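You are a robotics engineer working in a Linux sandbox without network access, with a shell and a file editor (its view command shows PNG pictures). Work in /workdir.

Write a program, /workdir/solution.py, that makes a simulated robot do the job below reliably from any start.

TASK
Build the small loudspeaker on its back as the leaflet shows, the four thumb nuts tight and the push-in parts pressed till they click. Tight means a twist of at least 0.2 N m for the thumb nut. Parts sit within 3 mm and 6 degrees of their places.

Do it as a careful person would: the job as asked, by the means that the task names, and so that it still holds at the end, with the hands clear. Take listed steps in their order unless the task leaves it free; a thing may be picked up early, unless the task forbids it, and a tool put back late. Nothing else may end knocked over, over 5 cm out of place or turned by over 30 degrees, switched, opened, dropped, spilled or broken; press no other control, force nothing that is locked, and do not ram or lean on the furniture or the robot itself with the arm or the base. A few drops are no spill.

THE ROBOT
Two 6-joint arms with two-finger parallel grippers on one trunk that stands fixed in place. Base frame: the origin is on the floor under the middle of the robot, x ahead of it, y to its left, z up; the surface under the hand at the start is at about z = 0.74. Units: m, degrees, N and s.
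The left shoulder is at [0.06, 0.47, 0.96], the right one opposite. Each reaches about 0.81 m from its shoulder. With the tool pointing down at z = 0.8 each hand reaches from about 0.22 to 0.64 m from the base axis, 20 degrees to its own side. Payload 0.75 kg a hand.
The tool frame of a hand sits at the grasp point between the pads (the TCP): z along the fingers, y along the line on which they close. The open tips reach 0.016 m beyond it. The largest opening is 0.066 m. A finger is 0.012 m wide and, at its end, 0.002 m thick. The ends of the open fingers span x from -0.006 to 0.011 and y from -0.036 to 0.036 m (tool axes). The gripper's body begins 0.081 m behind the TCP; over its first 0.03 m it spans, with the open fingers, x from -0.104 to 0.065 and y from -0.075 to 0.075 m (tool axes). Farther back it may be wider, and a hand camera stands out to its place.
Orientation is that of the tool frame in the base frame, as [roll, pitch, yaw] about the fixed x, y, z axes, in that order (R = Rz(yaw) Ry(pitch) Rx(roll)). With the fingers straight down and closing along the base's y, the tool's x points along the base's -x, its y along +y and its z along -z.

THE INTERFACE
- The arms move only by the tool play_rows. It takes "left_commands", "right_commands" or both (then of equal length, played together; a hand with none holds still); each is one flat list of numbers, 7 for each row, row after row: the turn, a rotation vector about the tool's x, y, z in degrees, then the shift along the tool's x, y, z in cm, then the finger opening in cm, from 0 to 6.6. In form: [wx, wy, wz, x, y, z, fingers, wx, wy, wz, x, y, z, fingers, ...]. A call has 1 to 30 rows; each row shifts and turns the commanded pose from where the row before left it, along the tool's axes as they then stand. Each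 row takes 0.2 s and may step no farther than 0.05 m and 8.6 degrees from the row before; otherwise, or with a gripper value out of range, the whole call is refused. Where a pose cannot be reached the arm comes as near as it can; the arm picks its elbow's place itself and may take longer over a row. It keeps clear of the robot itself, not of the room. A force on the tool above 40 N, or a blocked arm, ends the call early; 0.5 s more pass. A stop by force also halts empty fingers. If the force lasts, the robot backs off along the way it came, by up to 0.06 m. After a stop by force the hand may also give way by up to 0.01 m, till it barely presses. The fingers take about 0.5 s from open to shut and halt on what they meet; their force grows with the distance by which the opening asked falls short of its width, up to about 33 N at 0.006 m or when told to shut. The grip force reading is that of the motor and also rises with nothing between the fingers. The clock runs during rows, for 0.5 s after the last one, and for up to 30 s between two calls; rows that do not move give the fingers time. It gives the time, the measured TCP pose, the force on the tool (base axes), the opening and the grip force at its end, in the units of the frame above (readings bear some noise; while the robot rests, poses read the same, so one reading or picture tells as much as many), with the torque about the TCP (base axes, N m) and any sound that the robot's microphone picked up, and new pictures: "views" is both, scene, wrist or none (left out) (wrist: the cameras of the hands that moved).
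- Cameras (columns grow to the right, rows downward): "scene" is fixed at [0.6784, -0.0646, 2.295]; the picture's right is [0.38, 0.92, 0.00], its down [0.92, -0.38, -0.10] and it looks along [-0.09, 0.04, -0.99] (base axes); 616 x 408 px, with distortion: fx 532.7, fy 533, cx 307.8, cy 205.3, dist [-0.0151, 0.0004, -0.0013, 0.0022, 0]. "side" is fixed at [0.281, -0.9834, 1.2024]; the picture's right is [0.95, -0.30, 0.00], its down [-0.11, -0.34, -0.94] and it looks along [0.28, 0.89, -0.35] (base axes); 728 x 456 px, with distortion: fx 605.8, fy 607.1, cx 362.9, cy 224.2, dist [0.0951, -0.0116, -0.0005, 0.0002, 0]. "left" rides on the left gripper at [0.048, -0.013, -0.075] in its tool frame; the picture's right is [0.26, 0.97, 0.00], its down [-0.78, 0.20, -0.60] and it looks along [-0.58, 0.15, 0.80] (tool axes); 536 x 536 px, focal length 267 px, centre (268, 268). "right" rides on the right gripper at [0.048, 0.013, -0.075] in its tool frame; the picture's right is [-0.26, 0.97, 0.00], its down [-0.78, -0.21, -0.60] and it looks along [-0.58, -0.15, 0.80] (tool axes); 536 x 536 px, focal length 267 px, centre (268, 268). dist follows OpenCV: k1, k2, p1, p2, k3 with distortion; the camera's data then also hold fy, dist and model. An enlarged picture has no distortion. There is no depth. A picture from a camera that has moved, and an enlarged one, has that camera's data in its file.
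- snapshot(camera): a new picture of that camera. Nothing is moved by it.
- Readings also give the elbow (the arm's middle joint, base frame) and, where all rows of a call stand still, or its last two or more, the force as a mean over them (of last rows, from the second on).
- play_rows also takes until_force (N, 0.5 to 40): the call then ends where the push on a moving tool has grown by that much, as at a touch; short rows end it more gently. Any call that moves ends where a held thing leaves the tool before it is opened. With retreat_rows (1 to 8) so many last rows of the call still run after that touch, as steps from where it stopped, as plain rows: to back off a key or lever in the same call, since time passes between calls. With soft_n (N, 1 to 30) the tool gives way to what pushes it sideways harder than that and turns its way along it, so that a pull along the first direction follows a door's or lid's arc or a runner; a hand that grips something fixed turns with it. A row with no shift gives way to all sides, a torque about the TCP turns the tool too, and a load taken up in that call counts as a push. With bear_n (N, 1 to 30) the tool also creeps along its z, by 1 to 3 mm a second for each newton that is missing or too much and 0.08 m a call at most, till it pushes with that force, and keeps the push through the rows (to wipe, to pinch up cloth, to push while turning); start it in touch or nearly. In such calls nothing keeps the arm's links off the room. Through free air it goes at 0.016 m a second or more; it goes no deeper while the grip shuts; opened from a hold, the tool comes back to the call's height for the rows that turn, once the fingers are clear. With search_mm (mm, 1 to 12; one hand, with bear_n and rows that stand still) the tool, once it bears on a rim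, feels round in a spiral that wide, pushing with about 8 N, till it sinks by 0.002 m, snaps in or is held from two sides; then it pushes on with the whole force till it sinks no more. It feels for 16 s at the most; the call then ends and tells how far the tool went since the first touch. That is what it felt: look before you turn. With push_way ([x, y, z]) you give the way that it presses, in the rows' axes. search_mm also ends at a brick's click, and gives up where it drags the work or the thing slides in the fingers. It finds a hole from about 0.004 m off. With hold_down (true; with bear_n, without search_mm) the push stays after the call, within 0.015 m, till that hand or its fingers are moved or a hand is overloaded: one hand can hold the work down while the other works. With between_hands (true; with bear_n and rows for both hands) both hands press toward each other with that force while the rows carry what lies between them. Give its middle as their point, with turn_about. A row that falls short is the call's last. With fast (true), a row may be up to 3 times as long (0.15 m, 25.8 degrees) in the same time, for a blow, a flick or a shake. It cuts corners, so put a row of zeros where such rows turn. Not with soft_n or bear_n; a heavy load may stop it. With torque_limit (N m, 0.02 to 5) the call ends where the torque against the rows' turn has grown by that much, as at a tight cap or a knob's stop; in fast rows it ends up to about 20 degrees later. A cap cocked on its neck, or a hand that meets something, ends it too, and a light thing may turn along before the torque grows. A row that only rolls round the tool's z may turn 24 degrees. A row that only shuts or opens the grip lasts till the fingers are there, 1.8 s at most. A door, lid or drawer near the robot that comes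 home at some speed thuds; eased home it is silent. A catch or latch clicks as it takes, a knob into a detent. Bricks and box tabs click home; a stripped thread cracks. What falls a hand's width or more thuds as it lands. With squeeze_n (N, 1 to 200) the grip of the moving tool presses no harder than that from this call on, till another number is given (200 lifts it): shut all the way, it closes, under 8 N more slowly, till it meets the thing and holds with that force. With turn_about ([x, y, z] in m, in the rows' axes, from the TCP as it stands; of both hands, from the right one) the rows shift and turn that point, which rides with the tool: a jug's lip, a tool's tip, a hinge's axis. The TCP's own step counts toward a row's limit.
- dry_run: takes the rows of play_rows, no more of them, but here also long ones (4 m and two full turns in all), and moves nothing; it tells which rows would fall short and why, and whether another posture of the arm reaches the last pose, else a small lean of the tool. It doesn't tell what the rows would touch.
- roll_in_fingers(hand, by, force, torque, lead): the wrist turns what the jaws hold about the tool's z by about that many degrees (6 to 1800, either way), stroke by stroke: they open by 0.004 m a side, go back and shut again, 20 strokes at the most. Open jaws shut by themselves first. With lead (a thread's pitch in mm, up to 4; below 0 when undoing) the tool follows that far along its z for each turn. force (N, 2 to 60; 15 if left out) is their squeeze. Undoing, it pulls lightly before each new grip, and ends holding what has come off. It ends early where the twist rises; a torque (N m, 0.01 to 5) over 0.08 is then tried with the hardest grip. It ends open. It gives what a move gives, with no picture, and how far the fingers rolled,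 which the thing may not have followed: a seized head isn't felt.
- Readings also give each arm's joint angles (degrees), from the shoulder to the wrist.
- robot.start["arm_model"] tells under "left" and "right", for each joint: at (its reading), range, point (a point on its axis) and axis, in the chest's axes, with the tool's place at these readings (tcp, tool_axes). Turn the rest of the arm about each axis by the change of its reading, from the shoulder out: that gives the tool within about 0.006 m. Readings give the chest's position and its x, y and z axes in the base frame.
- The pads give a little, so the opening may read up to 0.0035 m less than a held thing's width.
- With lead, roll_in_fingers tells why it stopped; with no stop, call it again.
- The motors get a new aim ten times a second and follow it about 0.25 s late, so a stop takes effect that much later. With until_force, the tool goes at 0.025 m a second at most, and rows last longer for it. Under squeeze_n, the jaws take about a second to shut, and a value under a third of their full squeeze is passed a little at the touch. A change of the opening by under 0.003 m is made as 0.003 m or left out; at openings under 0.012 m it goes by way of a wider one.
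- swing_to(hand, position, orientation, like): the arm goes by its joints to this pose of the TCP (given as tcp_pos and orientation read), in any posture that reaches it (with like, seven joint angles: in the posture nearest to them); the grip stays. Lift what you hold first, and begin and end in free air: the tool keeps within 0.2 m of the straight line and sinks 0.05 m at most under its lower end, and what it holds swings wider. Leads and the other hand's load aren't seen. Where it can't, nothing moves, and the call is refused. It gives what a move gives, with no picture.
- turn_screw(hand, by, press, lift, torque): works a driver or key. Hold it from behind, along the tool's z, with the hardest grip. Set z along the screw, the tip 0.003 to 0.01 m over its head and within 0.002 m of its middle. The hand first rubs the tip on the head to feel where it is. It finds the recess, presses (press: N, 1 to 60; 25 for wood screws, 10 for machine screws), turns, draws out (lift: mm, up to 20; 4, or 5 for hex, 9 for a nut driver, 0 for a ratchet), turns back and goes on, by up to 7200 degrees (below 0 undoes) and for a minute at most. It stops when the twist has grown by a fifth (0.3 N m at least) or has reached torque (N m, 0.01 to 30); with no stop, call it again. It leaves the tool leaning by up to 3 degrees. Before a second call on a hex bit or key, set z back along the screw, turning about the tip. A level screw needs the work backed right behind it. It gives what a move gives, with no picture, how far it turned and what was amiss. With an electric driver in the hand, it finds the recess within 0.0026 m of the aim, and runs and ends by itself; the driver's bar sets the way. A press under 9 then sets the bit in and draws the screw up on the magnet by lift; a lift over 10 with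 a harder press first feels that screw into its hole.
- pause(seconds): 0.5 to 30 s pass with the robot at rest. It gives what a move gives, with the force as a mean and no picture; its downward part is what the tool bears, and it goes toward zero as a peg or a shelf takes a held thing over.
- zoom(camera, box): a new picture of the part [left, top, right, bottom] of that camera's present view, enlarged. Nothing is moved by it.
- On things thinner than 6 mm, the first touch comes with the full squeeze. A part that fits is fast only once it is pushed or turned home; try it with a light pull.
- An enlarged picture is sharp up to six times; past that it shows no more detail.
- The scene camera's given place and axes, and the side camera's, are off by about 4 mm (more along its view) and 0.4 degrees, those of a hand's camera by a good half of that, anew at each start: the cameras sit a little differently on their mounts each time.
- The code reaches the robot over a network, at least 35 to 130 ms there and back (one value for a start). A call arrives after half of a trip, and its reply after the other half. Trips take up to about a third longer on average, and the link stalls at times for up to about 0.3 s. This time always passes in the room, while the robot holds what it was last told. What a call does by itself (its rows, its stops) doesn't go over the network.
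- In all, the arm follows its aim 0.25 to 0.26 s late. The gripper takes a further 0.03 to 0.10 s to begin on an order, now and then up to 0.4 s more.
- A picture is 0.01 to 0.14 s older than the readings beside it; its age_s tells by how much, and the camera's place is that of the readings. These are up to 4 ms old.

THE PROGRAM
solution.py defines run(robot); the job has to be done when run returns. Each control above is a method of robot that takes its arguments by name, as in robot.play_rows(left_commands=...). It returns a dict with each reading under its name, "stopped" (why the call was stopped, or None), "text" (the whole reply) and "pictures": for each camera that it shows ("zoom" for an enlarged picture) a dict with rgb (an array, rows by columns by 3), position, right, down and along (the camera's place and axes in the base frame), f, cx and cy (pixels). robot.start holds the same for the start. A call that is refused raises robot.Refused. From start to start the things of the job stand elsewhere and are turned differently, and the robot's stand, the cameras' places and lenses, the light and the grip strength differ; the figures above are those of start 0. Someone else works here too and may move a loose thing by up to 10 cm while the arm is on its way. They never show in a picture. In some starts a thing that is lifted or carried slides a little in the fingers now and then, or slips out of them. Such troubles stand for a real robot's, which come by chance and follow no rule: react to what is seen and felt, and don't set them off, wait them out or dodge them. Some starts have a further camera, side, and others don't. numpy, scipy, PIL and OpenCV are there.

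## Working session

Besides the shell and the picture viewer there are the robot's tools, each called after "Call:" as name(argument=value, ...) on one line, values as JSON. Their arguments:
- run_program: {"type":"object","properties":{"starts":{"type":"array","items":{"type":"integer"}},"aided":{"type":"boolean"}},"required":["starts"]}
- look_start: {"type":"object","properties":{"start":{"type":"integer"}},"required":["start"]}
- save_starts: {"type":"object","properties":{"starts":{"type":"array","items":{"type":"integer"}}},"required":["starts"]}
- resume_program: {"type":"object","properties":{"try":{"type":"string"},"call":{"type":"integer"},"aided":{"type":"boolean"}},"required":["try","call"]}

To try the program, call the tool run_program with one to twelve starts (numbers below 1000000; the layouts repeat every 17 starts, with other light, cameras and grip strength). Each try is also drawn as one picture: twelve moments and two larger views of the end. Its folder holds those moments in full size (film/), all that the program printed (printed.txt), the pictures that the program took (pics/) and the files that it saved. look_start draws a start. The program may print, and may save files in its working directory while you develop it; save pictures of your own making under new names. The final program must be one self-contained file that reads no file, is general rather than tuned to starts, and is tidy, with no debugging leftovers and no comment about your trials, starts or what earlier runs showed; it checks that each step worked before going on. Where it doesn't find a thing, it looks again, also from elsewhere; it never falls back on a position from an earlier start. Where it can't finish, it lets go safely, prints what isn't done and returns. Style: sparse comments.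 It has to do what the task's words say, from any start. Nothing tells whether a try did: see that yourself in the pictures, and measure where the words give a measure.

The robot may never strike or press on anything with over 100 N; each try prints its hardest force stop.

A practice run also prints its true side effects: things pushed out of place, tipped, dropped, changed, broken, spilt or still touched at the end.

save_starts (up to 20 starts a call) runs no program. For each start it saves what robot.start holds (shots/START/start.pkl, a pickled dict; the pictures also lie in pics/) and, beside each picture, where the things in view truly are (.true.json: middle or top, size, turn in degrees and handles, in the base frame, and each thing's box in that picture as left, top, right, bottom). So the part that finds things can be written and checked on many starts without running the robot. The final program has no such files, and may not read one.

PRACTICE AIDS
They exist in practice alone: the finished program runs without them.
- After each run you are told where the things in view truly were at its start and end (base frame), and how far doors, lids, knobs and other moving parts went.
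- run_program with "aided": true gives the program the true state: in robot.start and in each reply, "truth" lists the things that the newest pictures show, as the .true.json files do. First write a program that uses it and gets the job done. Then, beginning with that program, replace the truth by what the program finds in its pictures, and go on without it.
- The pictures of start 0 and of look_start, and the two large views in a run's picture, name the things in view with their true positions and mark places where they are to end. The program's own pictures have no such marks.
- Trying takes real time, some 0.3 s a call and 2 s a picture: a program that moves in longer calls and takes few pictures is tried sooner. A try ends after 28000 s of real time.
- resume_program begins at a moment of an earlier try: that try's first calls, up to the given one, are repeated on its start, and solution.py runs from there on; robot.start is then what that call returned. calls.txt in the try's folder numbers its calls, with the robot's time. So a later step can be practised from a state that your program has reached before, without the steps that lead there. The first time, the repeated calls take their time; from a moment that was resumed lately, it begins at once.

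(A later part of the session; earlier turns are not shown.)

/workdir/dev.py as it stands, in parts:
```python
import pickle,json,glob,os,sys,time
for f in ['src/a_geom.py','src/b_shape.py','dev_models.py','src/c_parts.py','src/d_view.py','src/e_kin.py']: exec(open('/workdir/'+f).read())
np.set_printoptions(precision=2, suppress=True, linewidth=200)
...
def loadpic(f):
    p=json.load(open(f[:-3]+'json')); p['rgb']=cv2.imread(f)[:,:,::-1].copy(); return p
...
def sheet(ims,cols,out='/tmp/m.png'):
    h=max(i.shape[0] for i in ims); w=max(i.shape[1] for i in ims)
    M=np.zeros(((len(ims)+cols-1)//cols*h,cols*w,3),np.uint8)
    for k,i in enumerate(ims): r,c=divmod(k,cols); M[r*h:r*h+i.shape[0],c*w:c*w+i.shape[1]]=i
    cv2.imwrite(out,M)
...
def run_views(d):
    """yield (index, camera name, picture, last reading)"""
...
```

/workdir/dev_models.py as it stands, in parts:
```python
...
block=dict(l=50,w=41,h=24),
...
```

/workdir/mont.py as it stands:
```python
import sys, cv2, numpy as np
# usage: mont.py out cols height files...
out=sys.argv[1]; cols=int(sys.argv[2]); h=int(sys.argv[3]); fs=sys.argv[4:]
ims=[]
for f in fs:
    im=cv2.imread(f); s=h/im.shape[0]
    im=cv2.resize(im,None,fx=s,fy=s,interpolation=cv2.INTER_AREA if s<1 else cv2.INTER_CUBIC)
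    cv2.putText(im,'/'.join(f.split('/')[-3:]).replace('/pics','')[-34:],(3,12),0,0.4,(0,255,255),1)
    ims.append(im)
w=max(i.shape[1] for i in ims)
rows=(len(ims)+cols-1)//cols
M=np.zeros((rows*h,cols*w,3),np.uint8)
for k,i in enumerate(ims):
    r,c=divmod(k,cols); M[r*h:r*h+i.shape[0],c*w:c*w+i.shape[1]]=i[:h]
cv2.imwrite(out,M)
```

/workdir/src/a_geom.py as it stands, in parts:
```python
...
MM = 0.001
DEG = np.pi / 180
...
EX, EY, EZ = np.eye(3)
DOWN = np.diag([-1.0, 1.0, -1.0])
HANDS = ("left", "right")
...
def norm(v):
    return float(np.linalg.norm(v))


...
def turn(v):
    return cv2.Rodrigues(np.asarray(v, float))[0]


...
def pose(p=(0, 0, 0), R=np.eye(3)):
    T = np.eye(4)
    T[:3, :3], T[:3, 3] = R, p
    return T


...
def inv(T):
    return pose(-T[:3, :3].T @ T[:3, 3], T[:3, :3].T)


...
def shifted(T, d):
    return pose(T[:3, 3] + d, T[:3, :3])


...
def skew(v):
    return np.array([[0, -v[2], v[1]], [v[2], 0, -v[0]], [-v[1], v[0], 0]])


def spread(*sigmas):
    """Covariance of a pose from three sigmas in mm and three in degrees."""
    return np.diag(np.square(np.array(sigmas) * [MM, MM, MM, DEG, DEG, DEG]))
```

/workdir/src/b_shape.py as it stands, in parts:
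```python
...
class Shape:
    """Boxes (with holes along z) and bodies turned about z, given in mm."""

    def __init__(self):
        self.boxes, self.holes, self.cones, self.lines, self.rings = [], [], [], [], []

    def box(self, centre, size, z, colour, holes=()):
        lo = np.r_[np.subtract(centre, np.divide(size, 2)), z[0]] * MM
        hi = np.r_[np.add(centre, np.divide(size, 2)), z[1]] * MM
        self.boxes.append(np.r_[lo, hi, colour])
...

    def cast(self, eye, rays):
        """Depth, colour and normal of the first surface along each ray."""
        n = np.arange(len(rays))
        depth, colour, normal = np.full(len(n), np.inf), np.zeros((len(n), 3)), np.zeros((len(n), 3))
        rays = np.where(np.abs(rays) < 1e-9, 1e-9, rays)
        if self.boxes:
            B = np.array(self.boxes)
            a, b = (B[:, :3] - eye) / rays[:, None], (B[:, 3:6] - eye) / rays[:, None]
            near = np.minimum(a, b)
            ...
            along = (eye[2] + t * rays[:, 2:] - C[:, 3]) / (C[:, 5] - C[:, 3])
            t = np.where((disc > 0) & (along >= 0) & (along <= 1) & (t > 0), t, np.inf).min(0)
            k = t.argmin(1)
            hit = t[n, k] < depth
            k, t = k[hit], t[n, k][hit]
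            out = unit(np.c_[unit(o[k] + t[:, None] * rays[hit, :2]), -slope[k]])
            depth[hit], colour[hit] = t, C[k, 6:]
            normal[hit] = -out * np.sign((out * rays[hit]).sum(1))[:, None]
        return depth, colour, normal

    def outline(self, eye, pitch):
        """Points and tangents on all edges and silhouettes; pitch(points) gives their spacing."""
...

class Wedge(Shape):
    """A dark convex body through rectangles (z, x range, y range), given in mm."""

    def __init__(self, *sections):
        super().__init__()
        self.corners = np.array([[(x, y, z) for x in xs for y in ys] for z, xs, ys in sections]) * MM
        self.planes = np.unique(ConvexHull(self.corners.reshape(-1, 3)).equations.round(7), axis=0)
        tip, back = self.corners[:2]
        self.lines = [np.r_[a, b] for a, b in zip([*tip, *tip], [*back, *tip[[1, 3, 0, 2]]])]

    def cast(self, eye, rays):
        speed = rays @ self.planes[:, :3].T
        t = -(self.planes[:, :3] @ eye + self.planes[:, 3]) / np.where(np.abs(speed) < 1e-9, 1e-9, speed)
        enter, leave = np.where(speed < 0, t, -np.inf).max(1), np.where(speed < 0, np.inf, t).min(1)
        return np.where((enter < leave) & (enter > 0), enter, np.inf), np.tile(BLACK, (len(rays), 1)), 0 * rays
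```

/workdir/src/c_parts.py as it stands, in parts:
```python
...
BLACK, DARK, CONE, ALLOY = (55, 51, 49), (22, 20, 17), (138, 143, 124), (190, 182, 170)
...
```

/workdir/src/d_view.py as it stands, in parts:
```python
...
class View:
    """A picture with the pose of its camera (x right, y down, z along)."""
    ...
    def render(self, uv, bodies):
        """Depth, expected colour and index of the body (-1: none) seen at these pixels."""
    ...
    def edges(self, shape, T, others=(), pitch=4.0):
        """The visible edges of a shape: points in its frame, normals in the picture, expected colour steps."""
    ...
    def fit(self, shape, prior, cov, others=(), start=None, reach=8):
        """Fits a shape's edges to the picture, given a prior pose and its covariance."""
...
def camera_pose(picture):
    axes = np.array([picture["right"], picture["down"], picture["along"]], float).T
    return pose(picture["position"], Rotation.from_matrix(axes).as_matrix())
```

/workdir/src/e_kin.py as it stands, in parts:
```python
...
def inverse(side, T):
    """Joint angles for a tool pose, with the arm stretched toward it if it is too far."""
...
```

View /tmp/m.png

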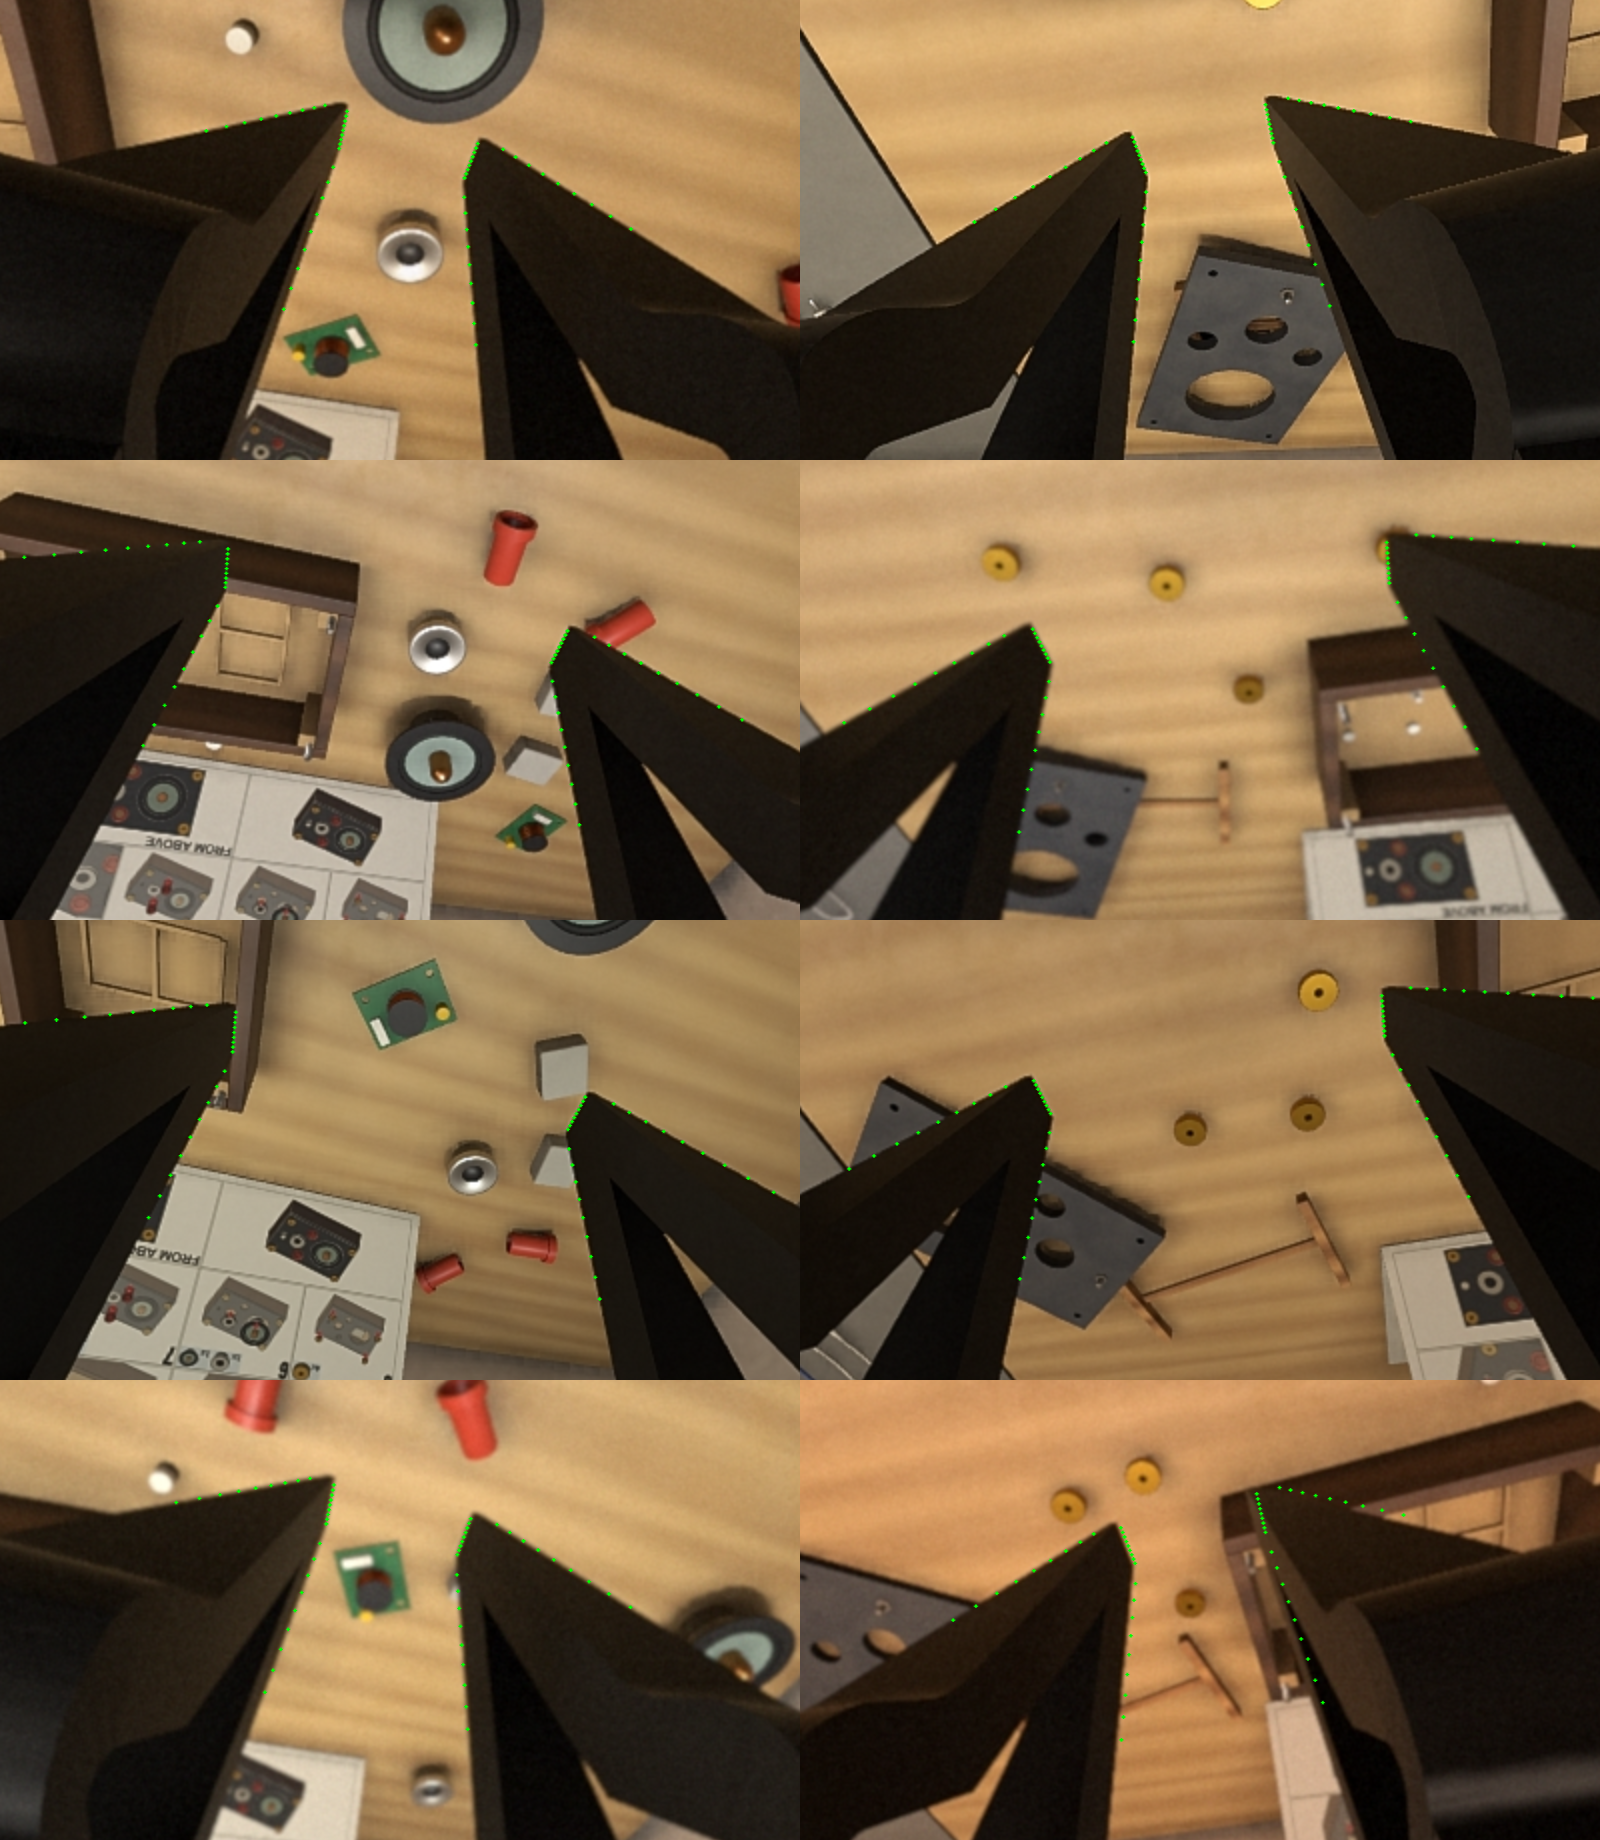

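```bash
cd /workdir && cat src/a_geom.py src/e_kin.py > solution.py && cat >> solution.py <<'EOF'
np.set_printoptions(precision=2, suppress=True, linewidth=200)
def run(robot):
    h='left'
    def tcp(r): return pose(r[h+'_tcp_pos'],Rotation.from_euler('xyz',r[h+'_orientation'],degrees=True).as_matrix())
    def show(tag,r,C,text=False):
        T=tcp(r); print(tag,r['time_s'],'p',(T[:3,3]-C[:3,3])*1000,'lead',(inverse(h,C)-inverse(h,T))/DEG,'F',r[h+'_ft_force'],r['stopped'])
        if text: print('   ',r['text'].split('time_s')[0][:400])
    def swing(C):
        q=inverse(h,C)/DEG
        r=robot.swing_to(hand=h,position=[float(x) for x in C[:3,3]],orientation=[float(x) for x in Rotation.from_matrix(C[:3,:3]).as_euler('xyz',degrees=True)],like=[float(x) for x in(-q[0],q[1],0,q[2]+90,-q[3],q[4],-q[5])])
        show('swing',r,C,True); print('   ',r['left_joint angles'],q); return r
    def rows(C,d,n,tag,g=0,**kw):
        r=robot.play_rows(left_commands=[0,0,0,*[float(x) for x in C[:3,:3].T@np.array(d)*100/n],g]*n,**kw); C=shifted(C,d); show(tag,r,C,bool(kw)); return C
    C=pose((.35,.35,.93),DOWN); swing(C)
    C=rows(C,(0,0,0),2,'still')
    C=pose((.5,.5,.93),turn(EZ*2.5)@DOWN); swing(C)
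    C=pose((.3,.1,.95),turn(EZ*-2.8)@DOWN); swing(C)
    C=pose((.3,.1,.951),turn(EZ*-2.8)@DOWN); swing(C)
    C=pose((.27,.07,.90),turn(EZ*-1)@DOWN); swing(C)
    for k in range(2):
        C=rows(C,(0,0,-.03),3,'down'); C=rows(C,(0,0,.03),3,'up')
    C=rows(C,(0,0,-.12),6,'down')
    C=rows(C,(0,0,0),15,'bear 5',bear_n=5)
    C=rows(C,(0,0,0),15,'bear 25',bear_n=25)
    C=rows(C,(0,0,0),3,'still')
    C=rows(C,(0,0,.05),3,'up')
    C=rows(C,(0,0,-.03),3,'down')
    C=rows(C,(0,0,0),5,'search',bear_n=20,search_mm=4)
    C=rows(C,(0,0,0),3,'still')
    C=rows(C,(0,0,.08),3,'up')
    C=pose((.27,.07,.90),turn(EZ*-1)@DOWN); swing(C)
    C=rows(C,(0,0,-.03),3,'down'); C=rows(C,(0,0,.03),3,'up')
    print(' '*1500)
EOF
```

```text
(no output)
```

Call:
run_program(starts=[2])

```text
start 2: the program ran to its end; ended at 52 s after 22 calls; force stops 0; side effects: none; picture: runs/009_start2/film.png
truly, at the start (base frame, m): speaker cabinet middle [0.553, 0.13, 0.785], turned -89.0 degrees; damping block middle [0.642, 0.482, 0.752], turned 80.0 degrees; damping block middle [0.552, 0.481, 0.752], turned -90.0 degrees; speaker baffle middle [0.686, -0.294, 0.765], turned 152.0 degrees; crossover board middle [0.762, 0.533, 0.752], turned 159.0 degrees; thumb nut middle [0.405, 0.064, 0.747], turned 64.0 degrees; thumb nut middle [0.407, -0.101, 0.747], turned 131.0 degrees; thumb nut middle [0.515, -0.053, 0.747], turned -22.0 degrees; thumb nut middle [0.372, -0.218, 0.747], turned -135.0 degrees; woofer middle [0.635, 0.373, 0.775], turned 174.0 degrees; tweeter middle [0.521, 0.338, 0.756], turned 14.0 degrees; bass vent middle [0.47, 0.493, 0.755], turned 139.0 degrees; bass vent middle [0.427, 0.369, 0.755], turned 5.0 degrees; level knob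 middle [0.685, 0.154, 0.749], turned 3.0 degrees
truly, at the end (base frame, m): speaker cabinet middle [0.553, 0.13, 0.785], turned -89.0 degrees; damping block middle [0.642, 0.482, 0.752], turned 80.0 degrees; damping block middle [0.552, 0.481, 0.752], turned -90.0 degrees; speaker baffle middle [0.686, -0.294, 0.765], turned 152.0 degrees; crossover board middle [0.762, 0.533, 0.752], turned 159.0 degrees; thumb nut middle [0.405, 0.064, 0.747], turned 64.0 degrees; thumb nut middle [0.407, -0.101, 0.747], turned 131.0 degrees; thumb nut middle [0.515, -0.053, 0.747], turned -22.0 degrees; thumb nut middle [0.372, -0.218, 0.747], turned -135.0 degrees; woofer middle [0.635, 0.373, 0.775], turned 174.0 degrees; tweeter middle [0.521, 0.338, 0.756], turned 14.0 degrees; bass vent middle [0.47, 0.493, 0.755], turned 139.0 degrees; bass vent middle [0.427, 0.369, 0.755], turned 5.0 degrees; level knob middle [0.685, 0.154, 0.749], turned 3.0 degrees
   
still 26.2 p [  0.3   0.2 -22.9] lead [-0.09 -2.88 -0.04  0.15  2.83 -0.5 ] F [-5.1, 11.1, 30.1] None
up 27.4 p [ -3.9   7.6 -54.5] lead [-0.06 -6.18 -1.41  0.14  5.09 -0.35] F [1.2, -2.2, -5.4] None
down 28.5 p [ -0.9   1.5 -36.4] lead [-0.01 -4.41 -0.4   0.07  4.21 -0.26] F [-0.1, 2.3, 4.6] None
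search 46.1 p [ -1.5   3.2 -42.8] lead [-0.26 -4.24 -2.41  0.76  7.59 -1.7 ] F [2.8, -16.8, 10.8] None
    
still 47.2 p [ -1.5   3.3 -42.7] lead [-0.26 -4.17 -2.53  0.75  7.74 -1.7 ] F [0.8, -15.8, 10.2] None
up 48.4 p [ -2.6  23.2 -69. ] lead [-1.21 -4.72 -7.25  0.2   9.37 -1.43] F [-1.3, 2.5, -6.1] None
swing 49.4 p [ -2.5   6.5 -22.8] lead [-0.17 -2.27 -1.07  0.15  0.53 -0.23] F [-0.5, 0.8, -7.4] None
    
    [62.1, 25.7, 0.0, 89.6, 0.2, 67.6, 4.7] [-62.3   23.25  -1.28   0.    68.03  -5.  ]
down 50.5 p [ 0.5  0.4 -0.3] lead [-0.14 -0.18  0.23  0.14 -0.35 -0.2 ] F [2.3, -2.3, 4.3] None
up 51.7 p [ -2.6   6.7 -22.8] lead [-0.17 -2.29 -1.03  0.16  0.42 -0.24] F [-1.7, 1.1, -6.8] None
```

```bash
cd /workdir && cat runs/009_start2/printed.txt | cut -c1-420 | grep -v '^ *$'
```

```text
swing 1.4 p [-0.8 -0.2 -8.3] lead [ 0.16 -1.59  0.08 -0.12 -0.06  0.11] F [10.3, -4.5, 0.6] None
    [22.7, -1.2, 0.0, 119.0, -0.1, 63.8, 22.5] [-22.48  -2.87  29.17   0.    63.7  -22.48]
still 2.6 p [-1.2  0.3 -8.6] lead [ 0.1  -1.52 -0.07 -0.12  0.02  0.05] F [6.7, -2.3, -2.8] None
swing 4.8 p [-3.6 -1.  -5.8] lead [ 0.08 -0.14 -0.96  0.05  0.39 -0.58] F [-13.1, -1.2, -2.4] None
    [-3.8, 19.5, 0.0, 89.7, 0.1, 71.4, 138.8] [   3.9    19.34   -1.18    0.     71.84 -139.34]
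swing 8.7 p [ -1.1   3.5 -14. ] lead [-0.19 -1.17 -1.01  0.13  0.5   0.4 ] F [-3.8, 6.5, -6.1] None
    [56.9, 19.5, 0.0, 87.3, 0.1, 74.8, -103.0] [-57.03  18.25  -3.49   0.    75.24 103.4 ]
swing 9.4 p [ -1.5   3.1 -14. ] lead [-0.1  -1.25 -0.89  0.11  0.36  0.39] F [-3.7, 6.4, -4.3] None
    [56.9, 19.5, 0.0, 87.2, 0.1, 75.1, -103.0] [-57.03  18.2   -3.61   0.    75.41 103.4 ]
swing 11.6 p [-1.4  5.9 -5.5] lead [-0.1  -0.06 -1.05 -0.23 -0.01 -0.42] F [-5.8, 12.3, 0.7] None
    [62.2, 23.4, 0.0, 89.6, -0.2, 68.1, 4.5] [-62.3   23.25  -1.28   0.    68.03  -5.  ]
down 12.7 p [ 0.   1.  -1.1] lead [-0.07 -0.06 -0.13  0.02 -0.01 -0.38] F [1.6, -2.9, 5.7] None
up 13.9 p [ -2.3   6.  -22.7] lead [-0.11 -2.36 -0.89  0.03  0.44 -0.43] F [-0.6, 2.0, -7.4] None
down 15.0 p [ 0.2  0.9 -0.5] lead [-0.08 -0.04 -0.04  0.02 -0.12 -0.4 ] F [1.5, -2.5, 4.1] None
up 16.2 p [ -2.4   5.7 -22.9] lead [-0.08 -2.41 -0.85  0.03  0.45 -0.4 ] F [0.1, 1.3, -6.9] None
down 17.9 p [ 0.2  0.1 -0.4] lead [-0.04 -0.2   0.29  0.03 -0.39 -0.36] F [1.4, -3.3, 4.4] None
bear 5 21.5 p [  0.1   0.3 -22.8] lead [-0.04 -2.9   0.02  0.02  2.68 -0.36] F [0.7, -1.8, 6.5] None
bear 25 25.1 p [  0.2   0.2 -22.9] lead [-0.08 -2.88 -0.05  0.15  2.84 -0.49] F [-4.8, 10.4, 29.9] None
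still 26.2 p [  0.3   0.2 -22.9] lead [-0.09 -2.88 -0.04  0.15  2.83 -0.5 ] F [-5.1, 11.1, 30.1] None
up 27.4 p [ -3.9   7.6 -54.5] lead [-0.06 -6.18 -1.41  0.14  5.09 -0.35] F [1.2, -2.2, -5.4] None
down 28.5 p [ -0.9   1.5 -36.4] lead [-0.01 -4.41 -0.4   0.07  4.21 -0.26] F [-0.1, 2.3, 4.6] None
search 46.1 p [ -1.5   3.2 -42.8] lead [-0.26 -4.24 -2.41  0.76  7.59 -1.7 ] F [2.8, -16.8, 10.8] None
still 47.2 p [ -1.5   3.3 -42.7] lead [-0.26 -4.17 -2.53  0.75  7.74 -1.7 ] F [0.8, -15.8, 10.2] None
up 48.4 p [ -2.6  23.2 -69. ] lead [-1.21 -4.72 -7.25  0.2   9.37 -1.43] F [-1.3, 2.5, -6.1] None
swing 49.4 p [ -2.5   6.5 -22.8] lead [-0.17 -2.27 -1.07  0.15  0.53 -0.23] F [-0.5, 0.8, -7.4] None
    [62.1, 25.7, 0.0, 89.6, 0.2, 67.6, 4.7] [-62.3   23.25  -1.28   0.    68.03  -5.  ]
down 50.5 p [ 0.5  0.4 -0.3] lead [-0.14 -0.18  0.23  0.14 -0.35 -0.2 ] F [2.3, -2.3, 4.3] None
up 51.7 p [ -2.6   6.7 -22.8] lead [-0.17 -2.29 -1.03  0.16  0.42 -0.24] F [-1.7, 1.1, -6.8] None
```

```bash
cd /workdir && ls shots/*/pics/*side.png | head -20 | tr '\n' ' '; python3 mont.py /tmp/m.png 2 400 shots/0/pics/000_side.png shots/15/pics/000_scene.png shots/8/pics/000_scene.png $(ls shots/*/pics/*side.png | sed -n 3p)
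```

```text
shots/0/pics/000_side.png shots/1/pics/000_side.png shots/10/pics/000_side.png shots/11/pics/000_side.png shots/12/pics/000_side.png shots/13/pics/000_side.png shots/14/pics/000_side.png shots/15/pics/000_side.png shots/16/pics/000_side.png shots/2/pics/000_side.png shots/3/pics/000_side.png shots/4/pics/000_side.png shots/5/pics/000_side.png shots/6/pics/000_side.png shots/7/pics/000_side.png shots/8/pics/000_side.png shots/9/pics/000_side.png 
```

View /tmp/m.png

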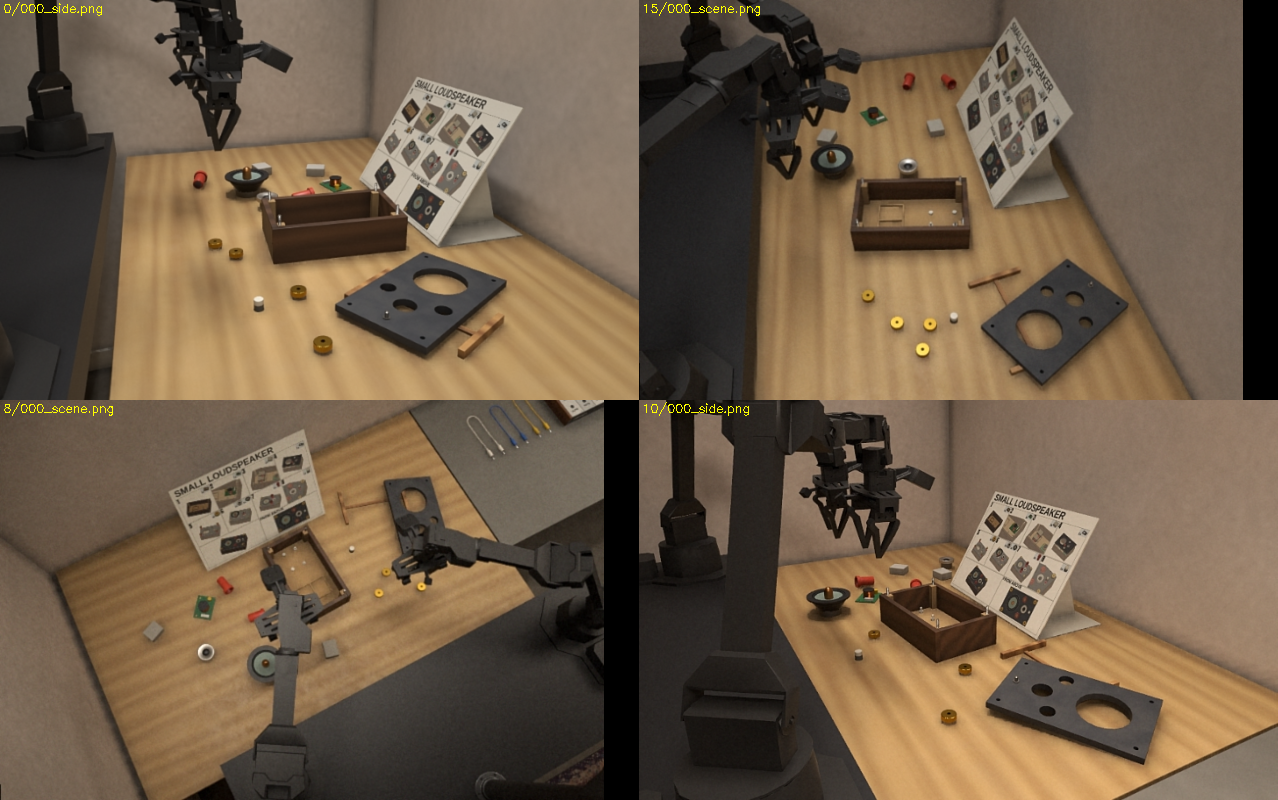

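```bash
cd /workdir
python3 - <<'EOF'
s=open('src/b_shape.py').read()
s=s[:s.index('class Wedge')].rstrip()+'\n'
s=s.replace('"""Boxes (with holes along z) and bodies turned about z, given in mm."""','"""Boxes (with holes along z), wedges and bodies turned about z, given in mm."""')
s=s.replace('self.boxes, self.holes, self.cones, self.lines, self.rings = [], [], [], [], []','self.boxes, self.holes, self.cones, self.wedges, self.lines, self.rings = [], [], [], [], [], []')
s=s.replace('''    def cast(self, eye, rays):''','''    def wedge(self, *sections):
        """A black convex body through rectangles (z, x range, y range); the first stretch has edges."""
        corners = np.array([[(x, y, z) for x in xs for y in ys] for z, xs, ys in sections]) * MM
        self.wedges.append(np.unique(ConvexHull(corners.reshape(-1, 3)).equations.round(7), axis=0))
        tip, back = corners[:2]
        self.lines += [np.r_[a, b] for a, b in zip([*tip, *tip], [*back, *tip[[1, 3, 0, 2]]])]
        return self

    def distance(self, X):
        """Distance from points to the shape, with its holes filled and its cones widened to cylinders."""
        gaps = [np.abs(X - (b[:3] + b[3:6]) / 2) - (b[3:6] - b[:3]) / 2 for b in self.boxes]
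        gaps += [np.c_[np.hypot(*(X[:, :2] - c[:2]).T) - max(c[2], c[4]),
                       np.abs(X[:, 2] - (c[3] + c[5]) / 2) - abs(c[5] - c[3]) / 2] for c in self.cones]
        return min((np.linalg.norm(np.maximum(g, 0), axis=1) + np.minimum(g.max(1), 0)).min() for g in gaps)

    def cast(self, eye, rays):''')
s=s.replace('''        return depth, colour, normal

    def outline''','''        for planes in self.wedges:
            speed = rays @ planes[:, :3].T + 1e-12
            t = -(planes[:, :3] @ eye + planes[:, 3]) / speed
            enter, leave = np.where(speed < 0, t, -np.inf).max(1), np.where(speed < 0, np.inf, t).min(1)
            hit = (enter < leave) & (enter > 0) & (enter < depth)
            depth[hit], colour[hit], normal[hit] = enter[hit], BLACK, 0
        return depth, colour, normal

    def outline''')
open('src/b_shape.py','w').write(s)
s=open('src/a_geom.py').read()
s=s.replace('''def spread(''','''def carry(lever):
    """Turns a nudge about one point into the same nudge about a point that lies lever away."""
    return np.block([[np.eye(3), -skew(lever)], [np.zeros((3, 3)), np.eye(3)]])


def both(R):
    return np.kron(np.eye(2), R)


def spread(''').rstrip()+'\n'
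open('src/a_geom.py','w').write(s)
EOF
cat >> src/c_parts.py <<'EOF'


def fingers_shape(gap, whole=True):
    s = Shape()
    for k in (-1, 1):
        tip, middle, knee, root = ((z, xs, k * (gap / 2 / MM + np.array(ys))) for z, xs, ys in FINGER)
        s.wedge(tip, middle)
        if whole:
            s.wedge(middle, knee).wedge(knee, root)
    return s


FINGER = [(15.2, (-1, 8.6), (0, 2.3)), (-20, (-13.6, 15.8), (3.4, 17.3)), (-44, (-23, 27), (3.5, 31)),
          (-81, (-25, 31), (3.5, 33))]
EOF
sed -i 's/^def finger_hulls.*/def _unused(gap):/' dev.py
cat > t12.py <<'EOF'
exec(open('dev.py').read())
ims=[]
L=list(run_views('runs/008_start9'))
for h in HANDS:
  A=[(f,r) for i,c,f,r,r0 in L if c==h]
  r=A[0][1]; p=loadpic(A[0][0]); M=inv(tcp(r,h))@camera_pose(p)
  v=View(p,M); s=fingers_shape(.066,False); cov=carry(-M[:3,3])@spread(2.5,2.5,2.5,.25,.25,.25)@carry(-M[:3,3]).T
  F=v.fit(s,np.eye(4),cov,reach=16); print(F.quality,F.count,F.pose[:3,3]*1000); M=inv(F.pose)@M
  for f,r in A[:4]:
    v=View(loadpic(f),M); uv=np.stack(np.meshgrid(np.arange(536),np.arange(536)),-1).reshape(-1,2)
    m=(v.render(uv,[(fingers_shape(r[h+'_finger_gap']),np.eye(4))])[2]>=0).reshape(536,536).astype(np.uint8)
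    im=(255*(v.rgb[:,:,::-1]/255.)**.6).astype(np.uint8).copy(); cv2.drawContours(im,cv2.findContours(m,cv2.RETR_LIST,cv2.CHAIN_APPROX_NONE)[0],-1,(0,255,0),1); ims.append(im[120:])
sheet(ims,4)
EOF
python3 t12.py
```

```text
0.9349406530691329 125 [ 2.47 -0.12 -3.98]
1.0 124 [ 0.92  2.55 -3.89]
```

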